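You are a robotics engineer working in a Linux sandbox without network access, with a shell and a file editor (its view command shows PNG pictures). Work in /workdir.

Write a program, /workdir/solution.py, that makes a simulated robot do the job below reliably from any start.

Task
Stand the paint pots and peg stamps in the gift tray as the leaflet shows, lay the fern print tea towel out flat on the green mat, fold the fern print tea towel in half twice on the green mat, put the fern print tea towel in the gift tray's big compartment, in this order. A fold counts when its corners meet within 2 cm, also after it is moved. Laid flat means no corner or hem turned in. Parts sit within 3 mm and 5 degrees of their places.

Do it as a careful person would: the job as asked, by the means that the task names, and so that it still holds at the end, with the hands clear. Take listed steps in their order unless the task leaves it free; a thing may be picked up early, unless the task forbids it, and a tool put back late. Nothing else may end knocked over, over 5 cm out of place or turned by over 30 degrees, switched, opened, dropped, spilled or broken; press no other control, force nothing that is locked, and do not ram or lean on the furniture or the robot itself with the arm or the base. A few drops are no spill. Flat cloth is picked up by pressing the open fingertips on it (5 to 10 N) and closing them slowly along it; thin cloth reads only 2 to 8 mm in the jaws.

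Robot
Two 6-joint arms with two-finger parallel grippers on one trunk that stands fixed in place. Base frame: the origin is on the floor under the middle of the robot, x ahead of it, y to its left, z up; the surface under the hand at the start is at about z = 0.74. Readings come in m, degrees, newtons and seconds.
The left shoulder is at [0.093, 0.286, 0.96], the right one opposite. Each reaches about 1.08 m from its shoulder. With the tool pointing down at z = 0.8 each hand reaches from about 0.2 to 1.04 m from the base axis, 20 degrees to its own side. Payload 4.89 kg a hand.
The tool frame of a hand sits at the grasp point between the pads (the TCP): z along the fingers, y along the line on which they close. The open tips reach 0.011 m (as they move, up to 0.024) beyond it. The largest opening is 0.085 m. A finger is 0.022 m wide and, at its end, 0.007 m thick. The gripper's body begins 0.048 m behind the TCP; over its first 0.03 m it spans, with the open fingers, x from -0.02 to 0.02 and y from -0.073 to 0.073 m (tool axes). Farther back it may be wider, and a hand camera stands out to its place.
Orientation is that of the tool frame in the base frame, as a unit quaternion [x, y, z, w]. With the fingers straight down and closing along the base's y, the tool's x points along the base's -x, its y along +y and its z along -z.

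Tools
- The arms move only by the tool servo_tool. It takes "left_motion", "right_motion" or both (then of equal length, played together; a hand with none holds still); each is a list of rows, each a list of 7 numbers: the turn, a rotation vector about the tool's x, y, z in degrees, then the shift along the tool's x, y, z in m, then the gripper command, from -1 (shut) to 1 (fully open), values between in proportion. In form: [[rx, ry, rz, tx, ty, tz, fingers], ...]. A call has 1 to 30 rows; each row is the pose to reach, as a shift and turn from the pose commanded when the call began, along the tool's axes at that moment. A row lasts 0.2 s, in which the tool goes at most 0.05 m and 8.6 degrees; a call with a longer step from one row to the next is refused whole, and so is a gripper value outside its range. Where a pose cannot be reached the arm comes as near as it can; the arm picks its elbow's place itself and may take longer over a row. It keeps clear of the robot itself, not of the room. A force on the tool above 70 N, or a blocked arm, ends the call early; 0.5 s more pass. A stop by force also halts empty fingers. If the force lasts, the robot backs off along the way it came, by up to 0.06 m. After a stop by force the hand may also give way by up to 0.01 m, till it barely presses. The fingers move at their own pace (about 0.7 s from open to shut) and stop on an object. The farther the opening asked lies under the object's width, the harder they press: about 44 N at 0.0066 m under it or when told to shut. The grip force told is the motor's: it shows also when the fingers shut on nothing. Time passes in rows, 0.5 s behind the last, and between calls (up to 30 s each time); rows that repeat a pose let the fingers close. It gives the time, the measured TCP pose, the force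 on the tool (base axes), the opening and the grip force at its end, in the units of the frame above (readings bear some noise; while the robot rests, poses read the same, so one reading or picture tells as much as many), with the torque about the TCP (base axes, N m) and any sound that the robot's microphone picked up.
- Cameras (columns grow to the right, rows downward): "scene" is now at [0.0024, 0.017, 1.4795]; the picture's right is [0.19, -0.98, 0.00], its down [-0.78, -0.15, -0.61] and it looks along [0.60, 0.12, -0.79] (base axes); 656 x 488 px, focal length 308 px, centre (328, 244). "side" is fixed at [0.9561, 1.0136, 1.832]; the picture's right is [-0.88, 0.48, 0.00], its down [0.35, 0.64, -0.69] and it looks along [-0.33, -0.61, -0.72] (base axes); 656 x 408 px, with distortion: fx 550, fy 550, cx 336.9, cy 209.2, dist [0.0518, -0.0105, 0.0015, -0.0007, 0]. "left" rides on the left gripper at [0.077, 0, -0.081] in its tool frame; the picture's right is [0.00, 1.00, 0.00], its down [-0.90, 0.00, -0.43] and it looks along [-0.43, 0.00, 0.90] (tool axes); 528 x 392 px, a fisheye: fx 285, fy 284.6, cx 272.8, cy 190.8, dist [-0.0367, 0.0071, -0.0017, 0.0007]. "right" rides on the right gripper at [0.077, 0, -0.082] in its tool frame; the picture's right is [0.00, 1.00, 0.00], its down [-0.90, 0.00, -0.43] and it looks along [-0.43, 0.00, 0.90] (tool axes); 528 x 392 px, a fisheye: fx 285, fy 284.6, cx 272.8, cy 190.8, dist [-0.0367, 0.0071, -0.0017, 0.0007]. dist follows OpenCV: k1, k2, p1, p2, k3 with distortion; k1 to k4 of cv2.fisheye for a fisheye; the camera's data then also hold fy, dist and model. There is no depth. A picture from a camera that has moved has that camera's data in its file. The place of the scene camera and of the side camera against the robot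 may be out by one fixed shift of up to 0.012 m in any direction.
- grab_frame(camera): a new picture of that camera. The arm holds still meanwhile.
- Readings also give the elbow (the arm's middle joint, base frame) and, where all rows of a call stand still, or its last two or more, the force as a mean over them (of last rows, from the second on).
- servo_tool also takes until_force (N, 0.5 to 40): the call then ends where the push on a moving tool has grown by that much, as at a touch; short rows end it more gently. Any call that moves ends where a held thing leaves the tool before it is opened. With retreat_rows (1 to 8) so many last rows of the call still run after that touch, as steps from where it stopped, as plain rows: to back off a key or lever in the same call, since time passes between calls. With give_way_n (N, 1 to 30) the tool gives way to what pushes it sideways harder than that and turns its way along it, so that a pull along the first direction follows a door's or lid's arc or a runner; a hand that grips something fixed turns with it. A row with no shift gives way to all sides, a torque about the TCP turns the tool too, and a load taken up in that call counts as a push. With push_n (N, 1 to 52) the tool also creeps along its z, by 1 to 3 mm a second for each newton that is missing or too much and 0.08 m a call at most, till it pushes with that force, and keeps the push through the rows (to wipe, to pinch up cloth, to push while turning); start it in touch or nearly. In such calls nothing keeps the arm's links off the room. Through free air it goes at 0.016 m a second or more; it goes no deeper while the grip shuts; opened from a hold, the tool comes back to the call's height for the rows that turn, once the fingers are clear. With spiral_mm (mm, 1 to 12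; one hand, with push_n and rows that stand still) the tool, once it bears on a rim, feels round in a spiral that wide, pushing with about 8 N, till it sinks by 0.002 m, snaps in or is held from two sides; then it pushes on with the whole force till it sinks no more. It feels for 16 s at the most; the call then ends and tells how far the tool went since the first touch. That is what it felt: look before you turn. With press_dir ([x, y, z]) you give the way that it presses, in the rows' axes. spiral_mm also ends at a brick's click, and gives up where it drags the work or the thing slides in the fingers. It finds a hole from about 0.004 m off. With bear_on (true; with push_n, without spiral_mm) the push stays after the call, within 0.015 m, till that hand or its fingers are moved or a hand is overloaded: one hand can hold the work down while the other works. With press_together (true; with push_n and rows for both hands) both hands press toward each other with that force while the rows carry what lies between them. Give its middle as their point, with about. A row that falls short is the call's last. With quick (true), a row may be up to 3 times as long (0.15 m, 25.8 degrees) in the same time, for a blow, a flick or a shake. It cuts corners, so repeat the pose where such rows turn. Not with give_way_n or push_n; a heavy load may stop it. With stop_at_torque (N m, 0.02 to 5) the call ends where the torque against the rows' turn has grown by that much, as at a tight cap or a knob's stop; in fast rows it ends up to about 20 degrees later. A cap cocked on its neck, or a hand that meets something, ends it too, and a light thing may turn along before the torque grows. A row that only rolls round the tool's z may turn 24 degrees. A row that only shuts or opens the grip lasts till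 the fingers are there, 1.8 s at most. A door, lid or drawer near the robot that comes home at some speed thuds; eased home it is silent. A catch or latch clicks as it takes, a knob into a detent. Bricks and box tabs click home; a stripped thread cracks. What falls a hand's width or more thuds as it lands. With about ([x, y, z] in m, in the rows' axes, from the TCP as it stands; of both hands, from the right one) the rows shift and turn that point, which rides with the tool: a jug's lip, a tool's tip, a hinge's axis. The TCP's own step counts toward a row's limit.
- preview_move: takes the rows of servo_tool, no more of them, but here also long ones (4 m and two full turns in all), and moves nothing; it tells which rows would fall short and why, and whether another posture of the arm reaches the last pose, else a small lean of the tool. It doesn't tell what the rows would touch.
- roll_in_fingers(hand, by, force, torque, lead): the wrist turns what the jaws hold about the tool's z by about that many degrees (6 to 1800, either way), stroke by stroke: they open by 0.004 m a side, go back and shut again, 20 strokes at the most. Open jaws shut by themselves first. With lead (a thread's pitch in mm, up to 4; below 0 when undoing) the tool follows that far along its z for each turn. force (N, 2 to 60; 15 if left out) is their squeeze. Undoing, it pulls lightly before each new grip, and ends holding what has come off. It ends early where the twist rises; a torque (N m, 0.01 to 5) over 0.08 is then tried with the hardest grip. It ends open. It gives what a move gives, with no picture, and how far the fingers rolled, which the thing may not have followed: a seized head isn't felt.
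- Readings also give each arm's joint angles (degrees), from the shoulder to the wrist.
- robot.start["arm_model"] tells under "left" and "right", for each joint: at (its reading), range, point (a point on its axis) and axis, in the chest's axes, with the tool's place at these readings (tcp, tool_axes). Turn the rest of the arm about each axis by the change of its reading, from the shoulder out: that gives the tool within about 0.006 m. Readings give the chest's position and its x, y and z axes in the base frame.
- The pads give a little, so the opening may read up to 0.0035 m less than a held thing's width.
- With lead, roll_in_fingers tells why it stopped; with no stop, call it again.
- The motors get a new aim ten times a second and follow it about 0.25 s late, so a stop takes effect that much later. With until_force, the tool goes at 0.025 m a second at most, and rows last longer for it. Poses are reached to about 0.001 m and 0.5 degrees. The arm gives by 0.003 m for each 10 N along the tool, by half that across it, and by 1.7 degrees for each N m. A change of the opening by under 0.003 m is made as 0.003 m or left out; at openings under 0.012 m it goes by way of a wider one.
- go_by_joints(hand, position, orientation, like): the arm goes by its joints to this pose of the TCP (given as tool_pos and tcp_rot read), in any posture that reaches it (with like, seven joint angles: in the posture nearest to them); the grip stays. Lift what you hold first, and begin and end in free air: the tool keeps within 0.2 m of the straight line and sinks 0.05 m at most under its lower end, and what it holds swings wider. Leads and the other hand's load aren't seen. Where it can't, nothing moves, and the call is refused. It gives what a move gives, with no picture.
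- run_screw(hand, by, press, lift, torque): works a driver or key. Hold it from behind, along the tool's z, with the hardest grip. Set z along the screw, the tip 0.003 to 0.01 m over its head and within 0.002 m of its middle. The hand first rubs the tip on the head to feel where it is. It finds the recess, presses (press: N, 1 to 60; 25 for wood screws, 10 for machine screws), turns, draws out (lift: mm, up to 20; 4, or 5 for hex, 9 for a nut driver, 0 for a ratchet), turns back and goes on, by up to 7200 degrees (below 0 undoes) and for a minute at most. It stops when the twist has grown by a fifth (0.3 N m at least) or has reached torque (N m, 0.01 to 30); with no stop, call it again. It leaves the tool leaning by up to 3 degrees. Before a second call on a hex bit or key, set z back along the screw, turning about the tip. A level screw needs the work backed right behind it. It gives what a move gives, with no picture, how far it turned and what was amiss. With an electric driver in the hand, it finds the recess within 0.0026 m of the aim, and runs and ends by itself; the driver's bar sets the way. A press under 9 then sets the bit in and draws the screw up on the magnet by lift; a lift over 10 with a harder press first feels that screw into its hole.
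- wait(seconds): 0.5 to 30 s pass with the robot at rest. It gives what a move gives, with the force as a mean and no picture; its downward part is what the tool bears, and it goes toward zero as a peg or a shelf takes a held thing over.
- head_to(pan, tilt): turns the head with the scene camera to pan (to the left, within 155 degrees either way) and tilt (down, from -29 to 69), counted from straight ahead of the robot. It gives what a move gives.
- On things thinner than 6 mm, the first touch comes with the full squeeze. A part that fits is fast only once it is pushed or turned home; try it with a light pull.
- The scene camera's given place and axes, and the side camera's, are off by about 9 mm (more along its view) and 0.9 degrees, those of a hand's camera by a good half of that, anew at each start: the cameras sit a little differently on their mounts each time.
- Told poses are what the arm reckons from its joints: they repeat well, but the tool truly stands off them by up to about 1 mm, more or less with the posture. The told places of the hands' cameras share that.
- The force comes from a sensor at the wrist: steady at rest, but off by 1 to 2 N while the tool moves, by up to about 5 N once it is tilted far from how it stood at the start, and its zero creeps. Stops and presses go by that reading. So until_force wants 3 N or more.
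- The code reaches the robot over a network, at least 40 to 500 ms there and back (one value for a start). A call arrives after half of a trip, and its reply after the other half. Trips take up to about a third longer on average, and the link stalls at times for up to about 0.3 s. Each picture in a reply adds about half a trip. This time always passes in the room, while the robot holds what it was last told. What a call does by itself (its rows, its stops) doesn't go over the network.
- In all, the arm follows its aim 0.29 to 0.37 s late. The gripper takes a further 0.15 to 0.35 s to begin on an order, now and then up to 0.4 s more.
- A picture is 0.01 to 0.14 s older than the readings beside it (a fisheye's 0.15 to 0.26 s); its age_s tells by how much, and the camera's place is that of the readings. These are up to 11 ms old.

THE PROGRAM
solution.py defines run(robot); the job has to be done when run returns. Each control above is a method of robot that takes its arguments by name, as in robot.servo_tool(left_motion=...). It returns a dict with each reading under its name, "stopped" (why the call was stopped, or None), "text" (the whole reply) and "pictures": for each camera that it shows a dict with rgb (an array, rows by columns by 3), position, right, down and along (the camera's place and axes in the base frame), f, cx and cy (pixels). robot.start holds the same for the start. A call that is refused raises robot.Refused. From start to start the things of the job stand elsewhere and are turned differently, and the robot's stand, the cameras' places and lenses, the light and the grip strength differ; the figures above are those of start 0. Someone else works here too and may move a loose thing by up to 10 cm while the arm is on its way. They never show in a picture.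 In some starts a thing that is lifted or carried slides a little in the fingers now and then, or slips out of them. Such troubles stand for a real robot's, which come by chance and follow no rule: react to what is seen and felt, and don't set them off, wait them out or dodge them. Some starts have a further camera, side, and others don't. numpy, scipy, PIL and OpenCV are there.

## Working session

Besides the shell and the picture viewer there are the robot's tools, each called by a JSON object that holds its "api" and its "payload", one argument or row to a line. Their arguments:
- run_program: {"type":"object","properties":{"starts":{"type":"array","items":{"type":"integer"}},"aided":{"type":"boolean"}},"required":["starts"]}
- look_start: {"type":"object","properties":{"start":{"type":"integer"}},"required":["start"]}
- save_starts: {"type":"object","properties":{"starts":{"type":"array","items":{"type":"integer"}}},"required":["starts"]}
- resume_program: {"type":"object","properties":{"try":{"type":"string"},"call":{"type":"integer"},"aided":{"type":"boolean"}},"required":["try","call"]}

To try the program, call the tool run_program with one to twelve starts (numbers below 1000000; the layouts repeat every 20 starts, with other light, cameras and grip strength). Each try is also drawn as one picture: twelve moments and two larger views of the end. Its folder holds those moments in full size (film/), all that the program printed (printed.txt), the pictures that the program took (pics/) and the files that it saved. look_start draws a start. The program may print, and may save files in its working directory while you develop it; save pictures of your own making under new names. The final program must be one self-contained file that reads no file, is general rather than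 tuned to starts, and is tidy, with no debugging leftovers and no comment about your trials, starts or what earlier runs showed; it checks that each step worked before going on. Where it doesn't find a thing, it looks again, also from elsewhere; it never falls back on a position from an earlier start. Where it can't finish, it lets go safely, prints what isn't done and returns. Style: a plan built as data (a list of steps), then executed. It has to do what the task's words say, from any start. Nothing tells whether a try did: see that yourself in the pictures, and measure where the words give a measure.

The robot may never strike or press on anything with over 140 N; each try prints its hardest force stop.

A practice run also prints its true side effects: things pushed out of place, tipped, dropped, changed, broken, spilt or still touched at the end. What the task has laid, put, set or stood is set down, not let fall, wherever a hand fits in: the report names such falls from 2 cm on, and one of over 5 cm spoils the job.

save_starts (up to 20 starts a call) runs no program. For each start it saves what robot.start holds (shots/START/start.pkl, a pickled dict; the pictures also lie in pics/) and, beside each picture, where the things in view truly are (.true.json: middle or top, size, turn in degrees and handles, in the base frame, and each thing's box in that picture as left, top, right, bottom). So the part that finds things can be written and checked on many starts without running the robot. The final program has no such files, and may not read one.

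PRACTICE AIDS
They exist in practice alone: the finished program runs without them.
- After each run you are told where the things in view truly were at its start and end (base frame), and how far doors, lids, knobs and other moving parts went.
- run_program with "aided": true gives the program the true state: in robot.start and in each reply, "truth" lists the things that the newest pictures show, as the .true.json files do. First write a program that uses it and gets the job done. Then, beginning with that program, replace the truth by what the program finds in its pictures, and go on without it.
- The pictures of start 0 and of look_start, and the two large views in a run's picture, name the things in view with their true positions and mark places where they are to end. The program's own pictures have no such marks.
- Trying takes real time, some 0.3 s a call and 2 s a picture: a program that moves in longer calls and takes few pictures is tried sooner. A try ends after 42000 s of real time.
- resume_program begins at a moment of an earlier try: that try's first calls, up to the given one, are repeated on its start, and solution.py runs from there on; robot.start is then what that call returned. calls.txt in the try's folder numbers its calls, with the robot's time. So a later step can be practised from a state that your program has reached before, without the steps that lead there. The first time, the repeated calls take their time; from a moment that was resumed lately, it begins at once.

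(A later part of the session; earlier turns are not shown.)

View /workdir/dev/scenes_0.png

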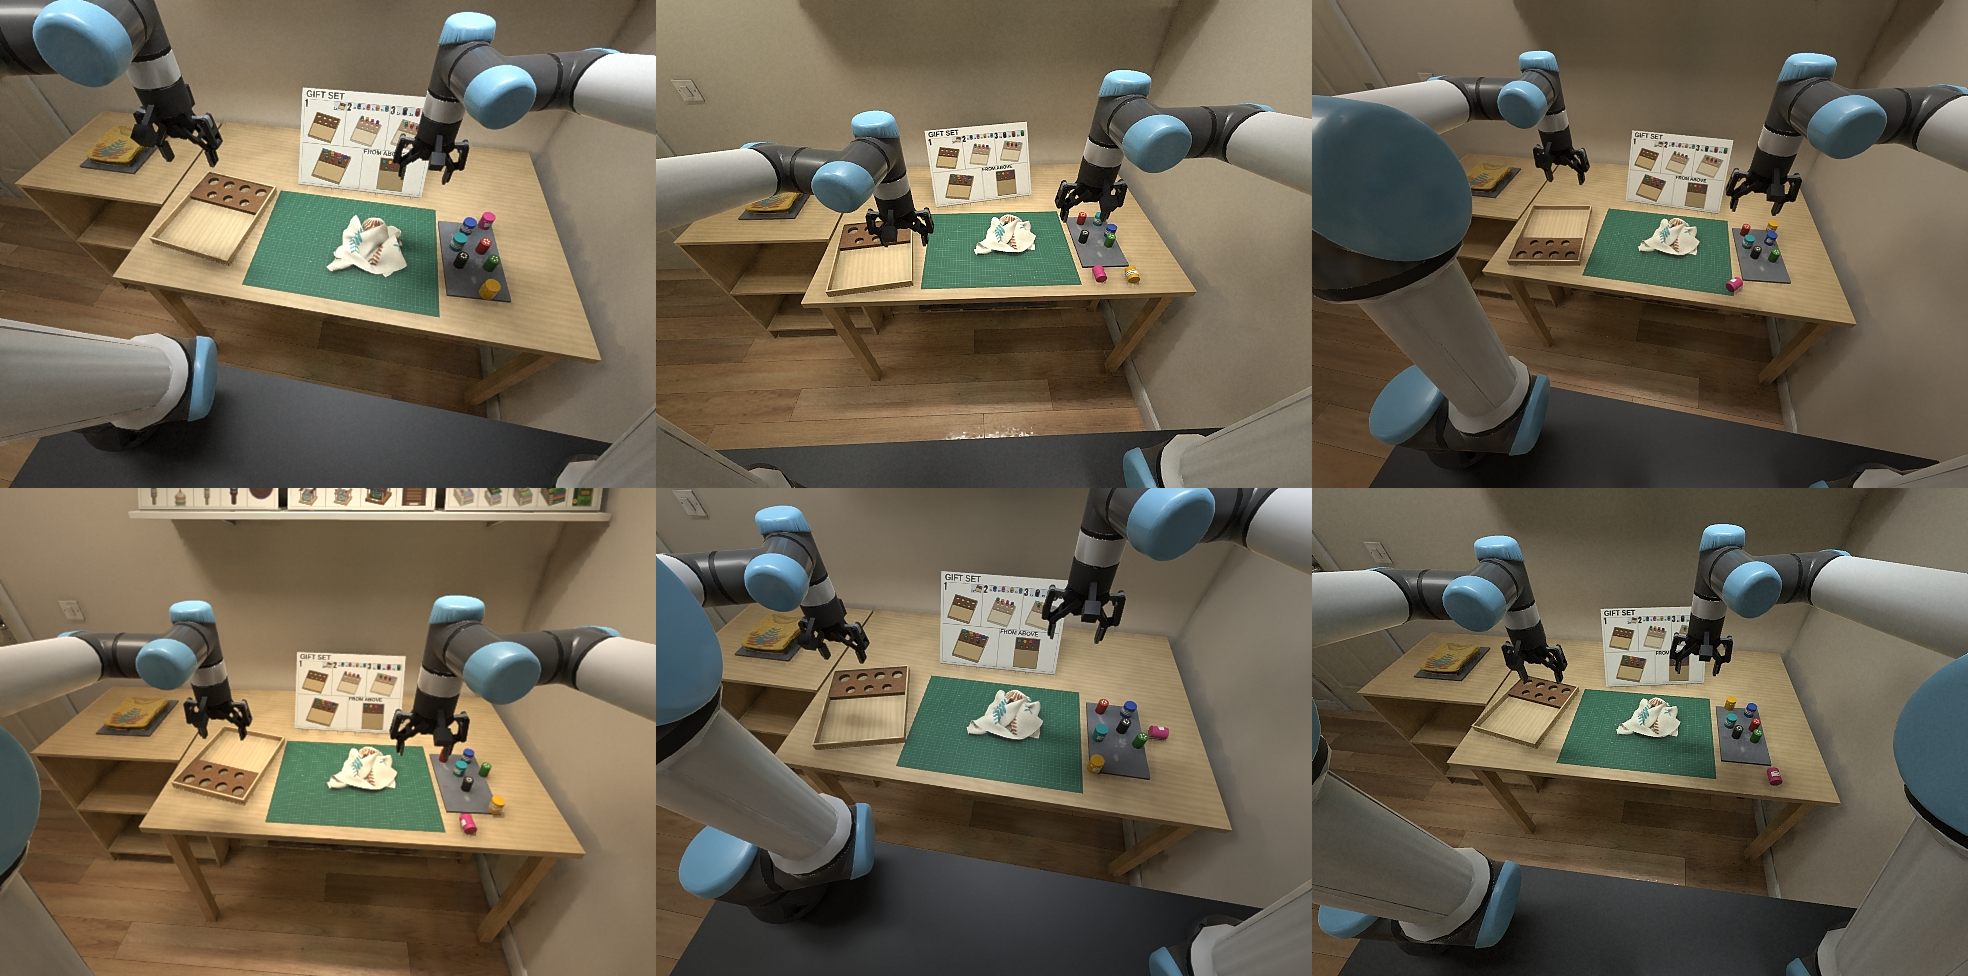

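```bash
cd /workdir; cat > dev/common.py <<'E'
import pickle, json, numpy as np
def start(i): return pickle.load(open(f'/workdir/shots/{i}/start.pkl','rb'))
def truth(i):
    th={}
    for c in ['scene','left','right','side']:
        try:
            for t in json.load(open(f'/workdir/shots/{i}/pics/000_{c}.true.json'))['things']: th[t['name']]=t
        except Exception as e: pass
    return th
E
python3 -c "
import sys; sys.path.insert(0,'dev')
from common import *
for i in range(20):
    th=truth(i); s=start(i)
    t=th['gift tray']; m=th['green mat']
    print(i,'tray',t['centre'][:2],t['yaw'],'mat',m['top'],m['yaw'],'leaf',th.get('gift set leaflet',{}).get('centre'),th.get('gift set leaflet',{}).get('yaw'),'board',th.get('small parts board',{}).get('centre'),th.get('small parts board',{}).get('yaw'),'open',th['fern print tea towel']['lies_open'],'side' in s['pictures'], [n for n in th if n not in truth(0)])
    print('     lying',[(n.split()[0],v['centre'],v['yaw'],v['tilt']) for n,v in th.items() if v.get('tilt',0)>5], 'ymin',min(v['centre'][1] for n,v in th.items() if 'pot' in n or 'stamp' in n), 'xmax',max(v['centre'][0] for n,v in th.items() if 'pot' in n or 'stamp' in n))
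"
```

```text
0 tray [0.612, 0.49] -98.0 mat [0.575, 0.07, 0.74] -90.0 leaf [0.902, 0.068, 0.873] -89.0 board [0.584, -0.282, 0.744] -87.0 open 0.24 True []
     lying [] ymin -0.329 xmax 0.711
1 tray [0.741, 0.354] -82.0 mat [0.775, -0.08, 0.74] -90.0 leaf None None board [0.785, -0.44, 0.744] -90.0 open 0.24 True []
     lying [('yellow', [0.606, -0.507, 0.758], 84.0, 90), ('pink', [0.614, -0.401, 0.758], -90.0, 90)] ymin -0.507 xmax 0.877
2 tray [0.713, 0.503] 99.0 mat [0.725, 0.07, 0.74] -90.0 leaf None None board [0.739, -0.293, 0.744] -86.0 open 0.24 True []
     lying [('pink', [0.57, -0.189, 0.758], -134.0, 90)] ymin -0.352 xmax 0.865
3 tray [0.825, 0.397] 77.0 mat [0.775, -0.03, 0.74] -90.0 leaf None None board None None open 0.24 True []
     lying [('pink', [0.606, -0.352, 0.758], -85.0, 90)] ymin -0.463 xmax 0.883
4 tray [0.587, 0.496] -75.0 mat [0.575, 0.07, 0.74] -90.0 leaf None None board [0.585, -0.29, 0.744] -90.0 open 0.24 True []
     lying [('pink', [0.615, -0.414, 0.758], -3.0, 90)] ymin -0.414 xmax 0.68
5 tray [0.717, 0.508] -102.0 mat [0.675, 0.07, 0.74] -90.0 leaf None None board [0.685, -0.29, 0.744] -90.0 open 0.24 True []
     lying [('pink', [0.505, -0.364, 0.758], 93.0, 90)] ymin -0.364 xmax 0.81
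6 tray [0.829, 0.452] -99.0 mat [0.775, 0.02, 0.74] -90.0 leaf None None board [0.785, -0.34, 0.744] -90.0 open 0.24 True []
     lying [('pink', [0.607, -0.313, 0.758], 93.0, 90)] ymin -0.38 xmax 0.88
7 tray [0.734, 0.566] 127.0 mat [0.675, 0.07, 0.74] -90.0 leaf None None board [0.685, -0.29, 0.744] -90.0 open 0.26 True []
     lying [] ymin -0.367 xmax 0.761
8 tray [0.841, 0.408] 87.0 mat [0.775, -0.03, 0.74] -90.0 leaf None None board [0.785, -0.39, 0.744] -90.0 open 0.31 True []
     lying [('yellow', [0.676, -0.521, 0.758], 177.0, 90), ('pink', [0.611, -0.338, 0.758], -92.0, 90)] ymin -0.521 xmax 0.88
9 tray [0.792, 0.438] -167.0 mat [0.725, -0.03, 0.74] -90.0 leaf None None board None None open 0.24 True []
     lying [('pink', [0.652, -0.273, 0.758], 174.0, 90)] ymin -0.459 xmax 0.827
10 tray [0.739, 0.5] 75.0 mat [0.625, 0.07, 0.74] -90.0 leaf None None board [0.637, -0.308, 0.744] -82.0 open 0.24 True []
     lying [('yellow', [0.514, -0.197, 0.758], -167.0, 90), ('pink', [0.456, -0.307, 0.758], 104.0, 90)] ymin -0.367 xmax 0.729
11 tray [0.735, 0.531] -90.0 mat [0.725, 0.07, 0.74] -90.0 leaf None None board [0.735, -0.29, 0.744] -90.0 open 0.24 True []
     lying [('pink', [0.56, -0.255, 0.758], -85.0, 90)] ymin -0.358 xmax 0.829
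12 tray [0.718, 0.428] -72.0 mat [0.675, -0.03, 0.74] -90.0 leaf None None board [0.685, -0.39, 0.744] -90.0 open 0.24 True []
     lying [] ymin -0.459 xmax 0.774
13 tray [0.581, 0.391] -178.0 mat [0.575, -0.03, 0.74] -90.0 leaf [0.9, -0.067, 0.873] -95.0 board [0.585, -0.39, 0.744] -90.0 open 0.24 True []
     lying [('pink', [0.409, -0.327, 0.758], 93.0, 90)] ymin -0.43 xmax 0.68
14 tray [0.797, 0.433] 81.0 mat [0.775, 0.02, 0.74] -90.0 leaf None None board [0.78, -0.333, 0.744] -89.0 open 0.24 True []
     lying [] ymin -0.375 xmax 0.876
15 tray [0.541, 0.496] -178.0 mat [0.575, 0.07, 0.74] -90.0 leaf None None board [0.586, -0.272, 0.744] -92.0 open 0.24 True []
     lying [('pink', [0.475, -0.391, 0.758], -179.0, 90)] ymin -0.391 xmax 0.682
16 tray [0.744, 0.445] 140.0 mat [0.675, -0.03, 0.74] -90.0 leaf None None board [0.685, -0.39, 0.744] -90.0 open 0.24 True []
     lying [('pink', [0.509, -0.315, 0.758], 94.0, 90)] ymin -0.445 xmax 0.78
17 tray [0.775, 0.519] 101.0 mat [0.725, 0.07, 0.74] -90.0 leaf None None board [0.735, -0.29, 0.744] -90.0 open 0.31 True []
     lying [('yellow', [0.563, -0.394, 0.758], -59.0, 90), ('pink', [0.617, -0.161, 0.758], -4.0, 90)] ymin -0.394 xmax 0.799
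18 tray [0.708, 0.36] -86.0 mat [0.675, -0.08, 0.74] -90.0 leaf None None board [0.685, -0.44, 0.744] -90.0 open 0.26 True []
     lying [('pink', [0.511, -0.397, 0.758], -92.0, 90)] ymin -0.508 xmax 0.78
19 tray [0.719, 0.379] 89.0 mat [0.725, -0.03, 0.74] -90.0 leaf None None board [0.735, -0.39, 0.744] -90.0 open 0.24 True []
     lying [] ymin -0.436 xmax 0.83
```

View /workdir/dev/scenes_6.png

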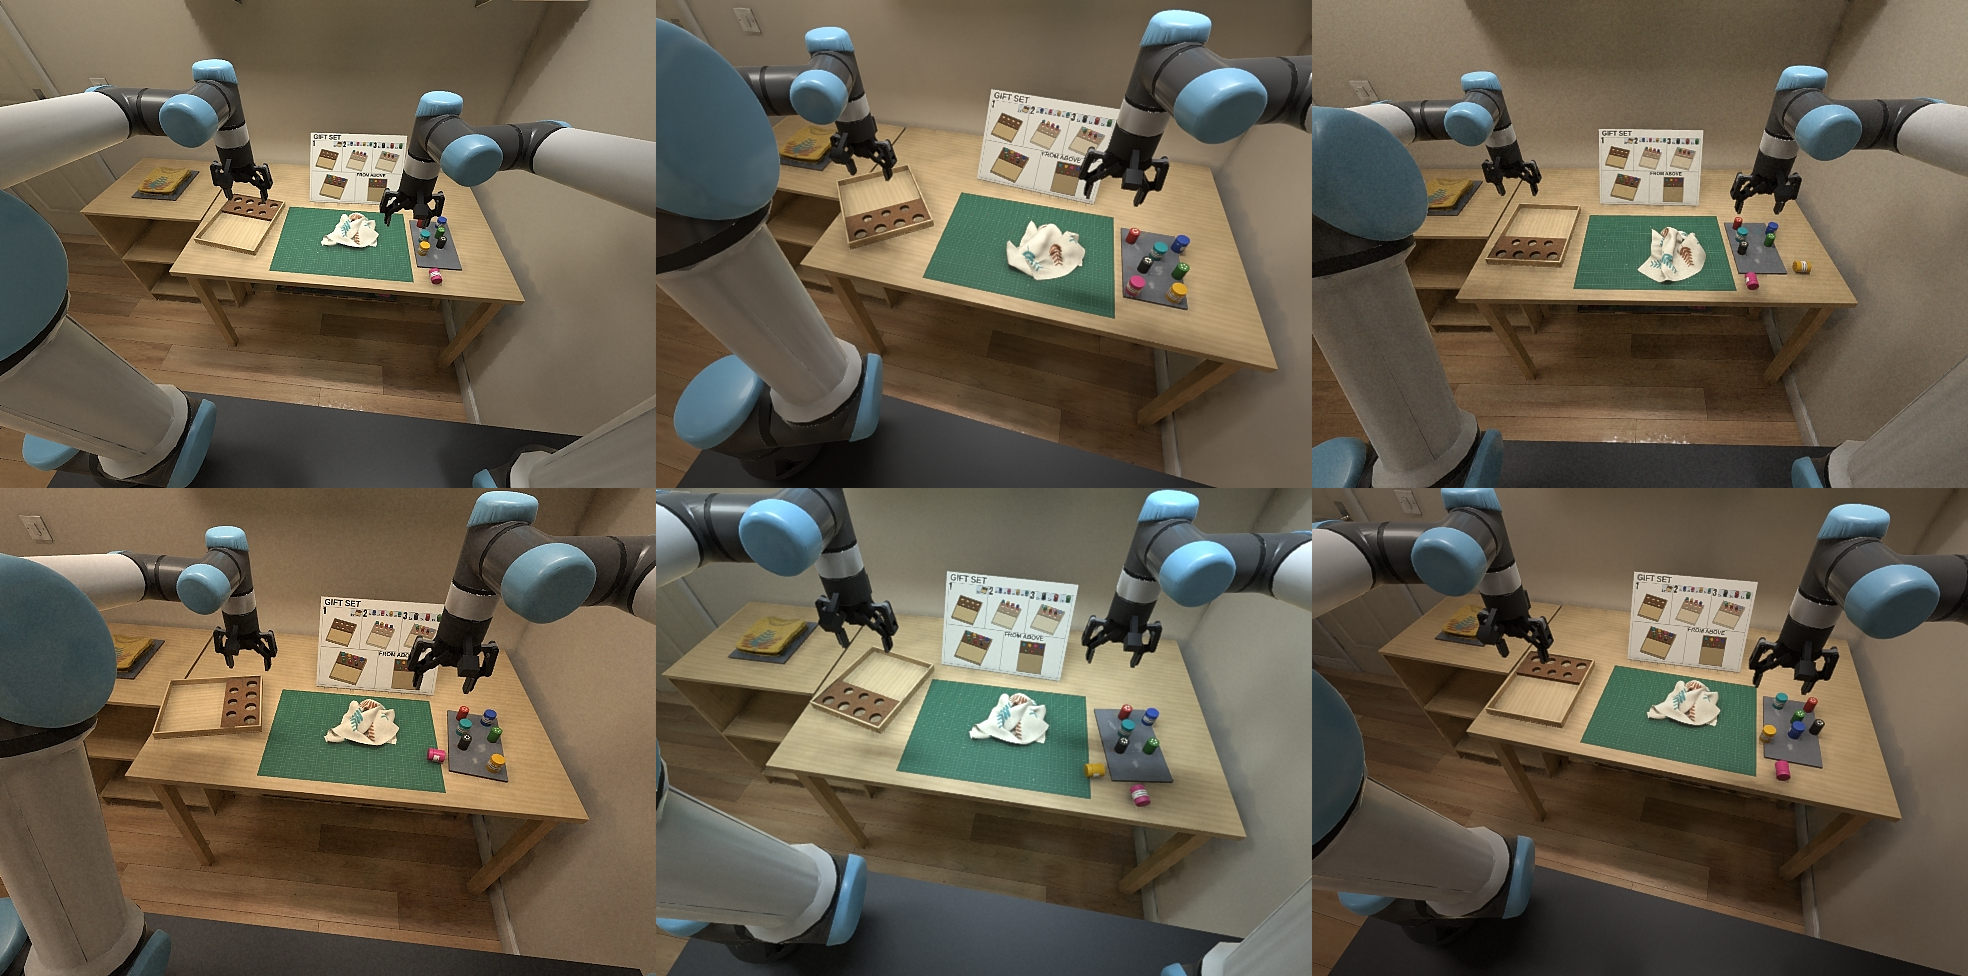

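View /workdir/dev/scenes_12.png

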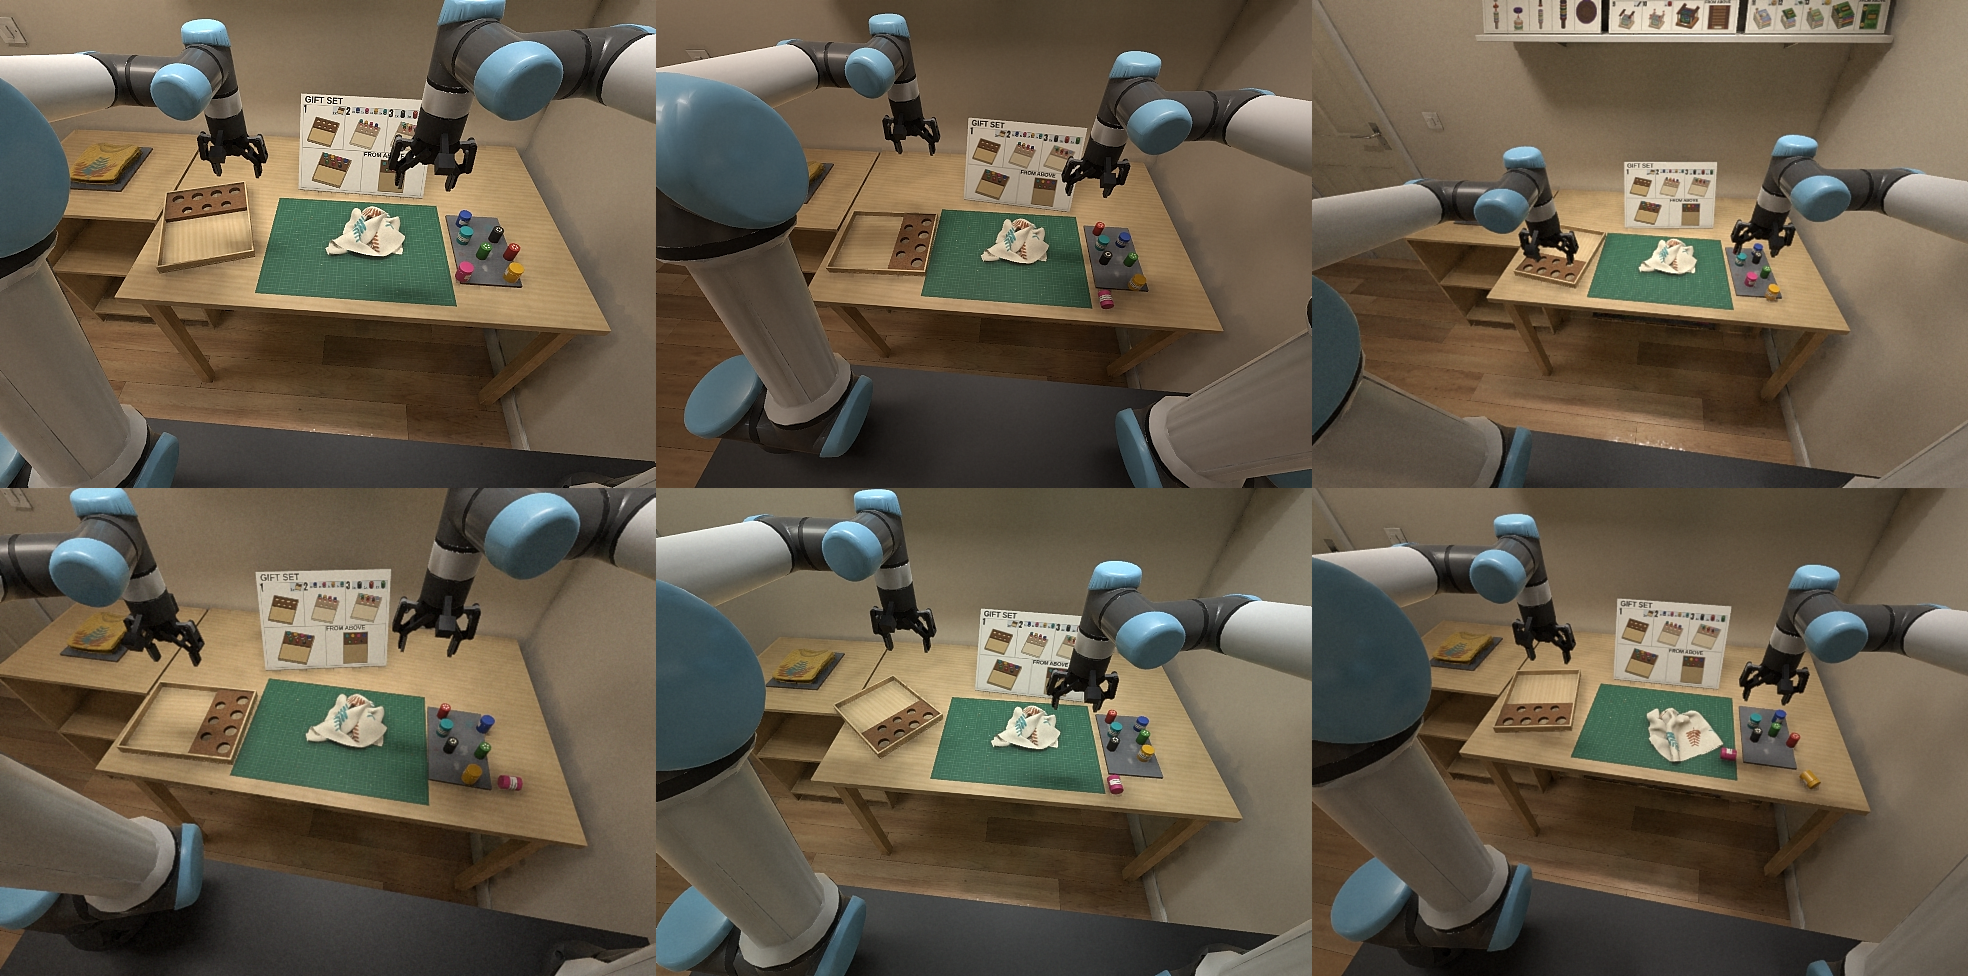

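```bash
cd /workdir; cat > solution.py <<'E'
import numpy as np, time, pickle, os
from scipy.spatial.transform import Rotation as Rot, Slerp
from PIL import Image

DOWN = np.diag([-1.0, 1.0, -1.0])
def tool(yaw=0.0, pitch=0.0):
    return Rot.from_euler('z', yaw, degrees=True).as_matrix() @ Rot.from_euler('y', -pitch, degrees=True).as_matrix() @ DOWN

class R:
    def __init__(s, robot):
        s.r = robot; s.last = robot.start; s.grip = {'left': 1.0, 'right': 1.0}
    def pose(s, h):
        return np.array(s.last[h + '_tool_pos']), Rot.from_quat(s.last[h + '_tcp_rot']).as_matrix()
    def go(s, h, p, M):
        p0, M0 = s.pose(h)
        d = M0.T @ (np.array(p) - p0); rv = Rot.from_matrix(M0.T @ M).as_rotvec(degrees=True)
        n = int(max(1, np.ceil(np.linalg.norm(d) / 0.045), np.ceil(np.linalg.norm(rv) / 8)))
        rows = [list(rv * k / n) + list(d * k / n) + [s.grip[h]] for k in range(1, n + 1)]
        t = time.time()
        s.last = s.r.servo_tool(**{h + '_motion': [[float(v) for v in r] for r in rows]})
        print('go', h, p, 'real', round(time.time() - t, 2), 't', s.last['t'], s.last['stopped'], list(s.last.get('pictures', {})), s.last[h + '_tool_pos'], s.last[h + '_joint angles'])
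    def pic(s, c):
        t = time.time()
        s.last2 = s.r.grab_frame(camera=c)
        print('pic real', round(time.time() - t, 2), s.last2['text'][:600], list(s.last2))

def run(robot):
    r = R(robot)
    print(os.getcwd(), os.listdir('.'))
    r.go('right', [0.66, -0.08, 0.98], tool(0, 20))
    print(r.last['text'])
    r.pic('right')
    r.go('right', [0.72, 0.07, 0.86], tool(0, 45))
    r.pic('right')
    r.go('right', [0.78, 0.02, 0.80], tool(0, 45))
    r.pic('right')
    r.go('right', [0.66, -0.08, 0.98], tool(0, 20))
    r.go('right', [0.60, -0.28, 0.92], tool(0, 0))
    r.pic('right')
    r.go('right', [0.56, -0.28, 0.85], tool(0, 0))
    r.pic('right')
    r.go('left', [0.66, 0.48, 0.90], tool(0, 0))
    r.pic('left')
    r.go('left', [0.66, 0.48, 0.95], tool(0, -25))
    r.pic('left')
    r.pic('scene')
E
```

```text
(no output)
```

{"api": "run_program", "payload": {
  "starts": [0],
  "aided": true
}}

```text
start 0: the program ran to its end; ended at 17 s after 16 calls; force stops 0; side effects: none; picture: runs/002_start0/film.png
truly, at the start (base frame, m): gift tray middle [0.612, 0.49, 0.754], turned -98.0 degrees; teal fabric paint pot middle [0.612, -0.24, 0.771], turned -87.0 degrees; yellow fabric paint pot middle [0.47, -0.307, 0.771], turned 51.0 degrees; pink fabric paint pot middle [0.711, -0.329, 0.771], turned -5.0 degrees; blue fabric paint pot middle [0.679, -0.273, 0.771], turned -115.0 degrees; green peg stamp middle [0.555, -0.323, 0.771], turned 93.0 degrees; red peg stamp middle [0.611, -0.309, 0.771], turned 152.0 degrees; black peg stamp middle [0.55, -0.244, 0.771], turned 173.0 degrees; fern print tea towel middle [0.574, -0.001, 0.761], its own corners [[0.685, 0.059, 0.75], [0.612, -0.033, 0.741], [0.479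, -0.048, 0.741], [0.48, 0.116, 0.744]], 24% lying open; green mat top [0.575, 0.07, 0.74], turned -90.0 degrees; gift tray's big compartment top [0.552, 0.498, 0.745], turned -98.0 degrees; small parts board middle [0.584, -0.282, 0.744], turned -87.0 degrees; gift set leaflet middle [0.902, 0.068, 0.873], turned -89.0 degrees
truly, at the end (base frame, m): gift tray middle [0.612, 0.49, 0.754], turned -98.0 degrees; teal fabric paint pot middle [0.612, -0.24, 0.771], turned -87.0 degrees; yellow fabric paint pot middle [0.47, -0.307, 0.771], turned 51.0 degrees; pink fabric paint pot middle [0.711, -0.329, 0.771], turned -5.0 degrees; blue fabric paint pot middle [0.679, -0.273, 0.771], turned -115.0 degrees; green peg stamp middle [0.555, -0.323, 0.771], turned 93.0 degrees; red peg stamp middle [0.611, -0.309, 0.771], turned 152.0 degrees; black peg stamp middle [0.55, -0.244, 0.771], turned 173.0 degrees; fern print tea towel middle [0.574, -0.001, 0.761], its own corners [[0.685, 0.059, 0.75], [0.612, -0.033, 0.741], [0.479, -0.048, 0.741], [0.48, 0.116, 0.744]], 24% lying open; green mat top [0.575, 0.07, 0.74], turned -90.0 degrees; gift tray's big compartment top [0.552, 0.498, 0.745], turned -98.0 degrees; small parts board middle [0.584, -0.282, 0.744], turned -87.0 degrees
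/workdir/runs/002_start0 ['.link', 'solution.py', 'printed.txt', 'pics']
go right [0.66, -0.08, 0.98] real 0.76 t 1.4 None [] [0.6599, -0.08, 0.9802] [20.8, 22.2, 0.0, 94.7, 135.5, 96.9, 19.7]
t: 1.4
left_tool_pos: [0.4606, 0.3812, 1.0873]
left_tcp_rot: [-0.001, 1.0, -0.001, -0.001]
left_wrist_force: [0.3, 0.2, 0.0]
left_wrist_torque: [-0.03, 0.04, 0.0]
left_grip_width: 0.0851
left_finger_force: 0.0
left_joint angles: [-14.0, -15.0, 0.0, 111.0, 95.9, 89.9, -13.9]
left_elbow: [-0.0451, 0.387, 1.3699]
right_tool_pos: [0.6599, -0.08, 0.9802]
right_tcp_rot: [0.001, 0.985, 0.001, 0.172]
right_wrist_force: [1.2, -0.2, -0.1]
right_wrist_torque: [0.02, 0.14, 0.03]
right_grip_width: 0.0851
right_finger_force: 0.3
right_joint angles: [20.8, 22.2, 0.0, 94.7, 135.5, 96.9, 19.7]
right_elbow: [0.2081, -0.356, 1.3532]
right joints allow a turn about the tool's z of: [150.0, -190.0]
chest position: [0.0, -0.0, 0.96]
chest axes: [[1.0, 0.0, 0.0], [0.0, 1.0, 0.0], [0.0, 0.0, 1.0]]
head pan, tilt: [10.9, 52.3]
pic real 0.68 taken ['stopped', 'text', 'taken', 'truth', 'pictures']
go right [0.72, 0.07, 0.86] real 1.02 t 3.6 None [] [0.72, 0.0705, 0.8595] [33.9, 49.0, 0.0, 85.2, 174.1, 113.1, 25.2]
pic real 0.55 taken ['stopped', 'text', 'taken', 'truth', 'pictures']
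go right [0.78, 0.02, 0.8] real 0.8 t 5.3 None [] [0.7805, 0.019, 0.7999] [27.7, 56.3, 0.0, 81.8, 179.7, 109.2, 20.3]
pic real 0.6 taken ['stopped', 'text', 'taken', 'truth', 'pictures']
go right [0.66, -0.08, 0.98] real 1.22 t 7.9 None [] [0.6591, -0.0793, 0.9808] [21.0, 22.1, 0.0, 95.0, 136.0, 97.2, 19.9]
go right [0.6, -0.28, 0.92] real 0.94 t 9.8 None [] [0.5994, -0.2799, 0.9204] [0.6, 14.8, 0.0, 107.2, 122.0, 89.8, 0.8]
pic real 0.56 taken ['stopped', 'text', 'taken', 'truth', 'pictures']
go right [0.56, -0.28, 0.85] real 0.71 t 11.4 None [] [0.56, -0.2805, 0.8506] [0.9, 16.7, 0.0, 117.7, 134.3, 90.5, 0.6]
pic real 0.6 taken ['stopped', 'text', 'taken', 'truth', 'pictures']
go left [0.66, 0.48, 0.9] real 1.31 t 14.1 None [] [0.6599, 0.4804, 0.8997] [-18.6, 22.0, 0.0, 100.8, 122.6, 89.9, -18.5]
pic real 0.6 taken ['stopped', 'text', 'taken', 'truth', 'pictures']
go left [0.66, 0.48, 0.95] real 0.91 t 16.1 None [] [0.6593, 0.4791, 0.9508] [-15.8, 31.4, 0.0, 75.1, 82.9, 96.6, -14.3]
pic real 0.63 taken ['stopped', 'text', 'taken', 'truth', 'pictures']
pic real 0.44 taken ['stopped', 'text', 'taken', 'truth', 'pictures']
```

```bash
cd /workdir; ls -R runs/002_start0 | head -70; cat runs/002_start0/calls.txt; cat > dev/mont.py <<'E'
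import sys
from PIL import Image, ImageDraw
out=sys.argv[1]; cols=int(sys.argv[2]); sc=float(sys.argv[3]); fs=sys.argv[4:]
ims=[Image.open(f).convert('RGB') for f in fs]
ims=[i.resize((int(i.width*sc),int(i.height*sc)),Image.LANCZOS) for i in ims]
w=max(i.width for i in ims); h=max(i.height for i in ims)
W=Image.new('RGB',(w*cols,h*((len(ims)+cols-1)//cols)))
for j,im in enumerate(ims):
    ImageDraw.Draw(im).text((3,3),fs[j].split('/')[-1],fill=(255,255,0))
    W.paste(im,(w*(j%cols),h*(j//cols)))
W.save(out)
E
python3 dev/mont.py dev/m.png 3 1.25 $(ls runs/002_start0/pics/*.png | grep -v 000_ | head -7)
```

```text
runs/002_start0:
calls.txt
film
film.png
pics
printed.txt
solution.py

runs/002_start0/film:
00_0s.png
01_0s.png
02_5s.png
03_5s.png
04_5s.png
05_11s.png
06_11s.png
07_17s.png
08_17s.png
09_17s.png
10_17s.png
11_17s.png

runs/002_start0/pics:
000_left.json
000_left.png
000_right.json
000_right.png
000_scene.json
000_scene.png
000_side.json
000_side.png
002_right.json
002_right.png
004_right.json
004_right.png
007_right.json
007_right.png
010_right.json
010_right.png
013_right.json
013_right.png
015_left.json
015_left.png
017_left.json
017_left.png
018_scene.json
018_scene.png
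1 1.4 s servo_tool
2 1.6 s grab_frame
3 3.6 s servo_tool
4 3.8 s grab_frame
5 5.3 s servo_tool
6 5.5 s grab_frame
7 7.9 s servo_tool
8 9.8 s servo_tool
9 10.0 s grab_frame
10 11.4 s servo_tool
11 11.6 s grab_frame
12 14.1 s servo_tool
13 14.3 s grab_frame
14 16.1 s servo_tool
15 16.3 s grab_frame
16 16.6 s grab_frame
```

View /workdir/dev/m.png

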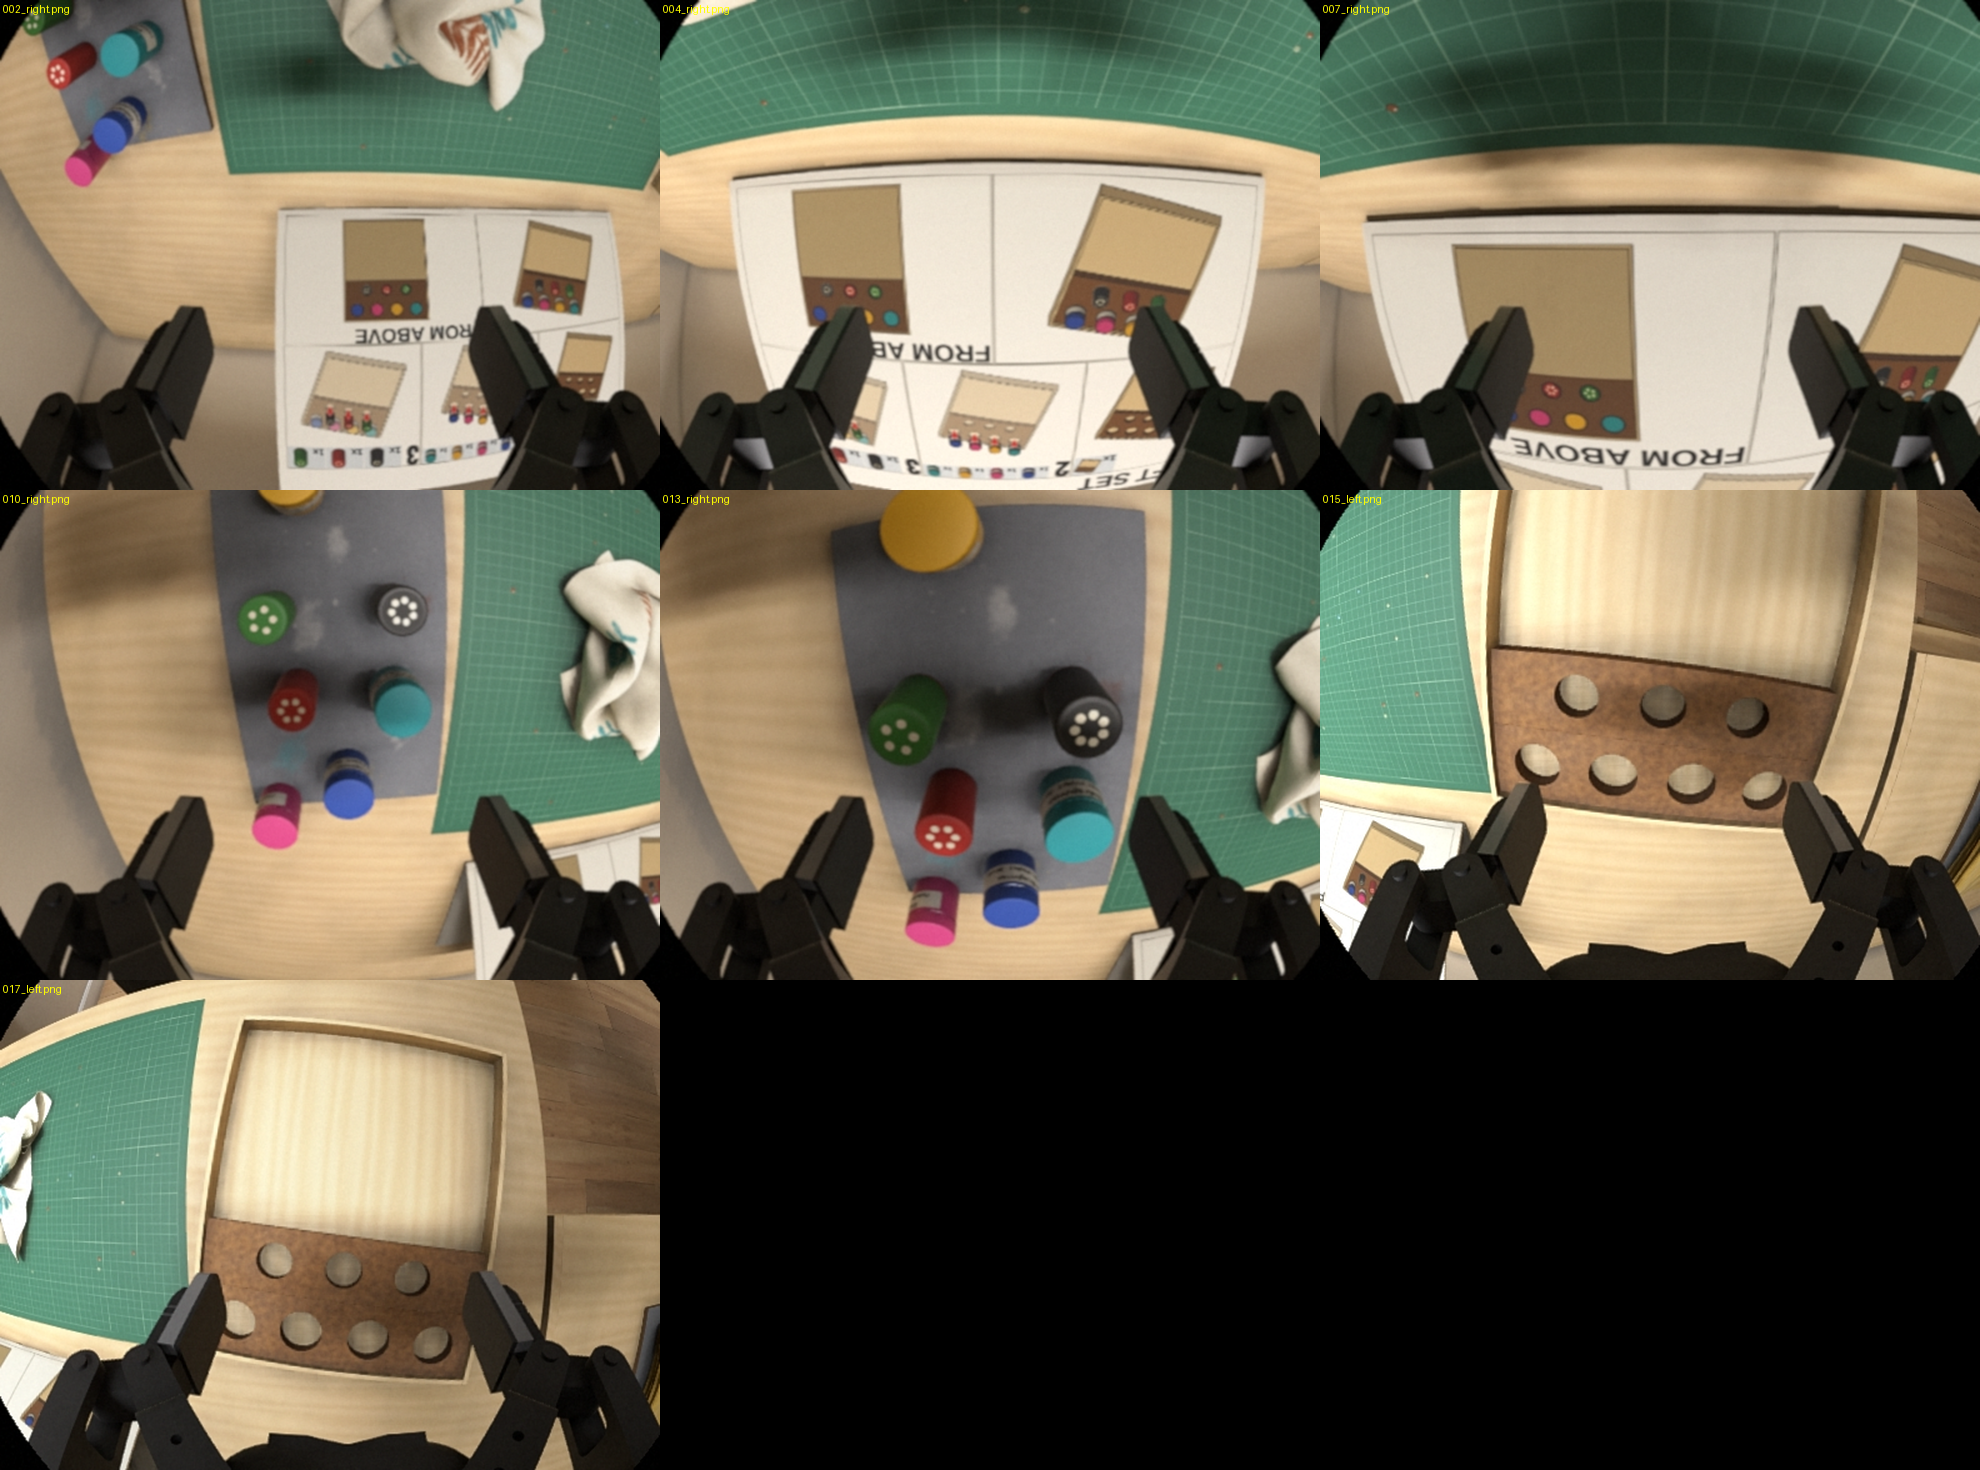

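```bash
cd /workdir; cat >> dev/common.py <<'E'
import cv2
def project(cam, P):
    P=np.asarray(P,float); d=P-np.asarray(cam['position'])
    x=d@np.asarray(cam['right']); y=d@np.asarray(cam['down']); z=d@np.asarray(cam['along'])
    fx=cam['f']; fy=cam.get('fy',fx); m=cam.get('model')
    if m=='fisheye':
        r=np.hypot(x,y); th=np.arctan2(r,z); k=cam['dist']; t2=th*th
        td=th*(1+t2*(k[0]+t2*(k[1]+t2*(k[2]+t2*k[3])))); s=td/np.maximum(r,1e-12)
        a,b=x*s,y*s
    else:
        a,b=x/z,y/z
        if m=='radial':
            k1,k2,p1,p2,k3=cam['dist']; r2=a*a+b*b; g=1+r2*(k1+r2*(k2+r2*k3))
            a,b=a*g+2*p1*a*b+p2*(r2+2*a*a), b*g+p1*(r2+2*b*b)+2*p2*a*b
    return np.stack([fx*a+cam['cx'],fy*b+cam['cy']],-1)
def loadpic(f):
    from PIL import Image
    c=json.load(open(f.replace('.png','.json'))); c={k:(np.array(v) if isinstance(v,list) else v) for k,v in c.items()}; c['rgb']=np.array(Image.open(f).convert('RGB')); return c
def plane_view(cam,o,u,v,w,h):
    jj,ii=np.meshgrid(np.arange(w),np.arange(h))
    P=np.asarray(o)+jj[...,None]*np.asarray(u)+ii[...,None]*np.asarray(v)
    px=project(cam,P).astype(np.float32)
    return cv2.remap(cam['rgb'],px[...,0],px[...,1],cv2.INTER_CUBIC)
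E
python3 -c "
import sys; sys.path.insert(0,'dev')
from common import *
from PIL import Image
W=Image.new('RGB',(400*5,330*4))
for i in range(20):
    s=start(i); m=truth(i)['green mat']['top']
    c=s['pictures']['right']
    a=np.radians(62)
    up=np.array([np.cos(a),0,np.sin(a)])
    o=np.array([m[0]+0.23,m[1]+0.28,0.74])+up*0.30
    im=plane_view(c,o,[0,-0.0014,0],-up*0.001,400,330)
    W.paste(Image.fromarray(im),(400*(i%5),330*(i//5)))
W.save('dev/m.png')
"
```

```text
(no output)
```

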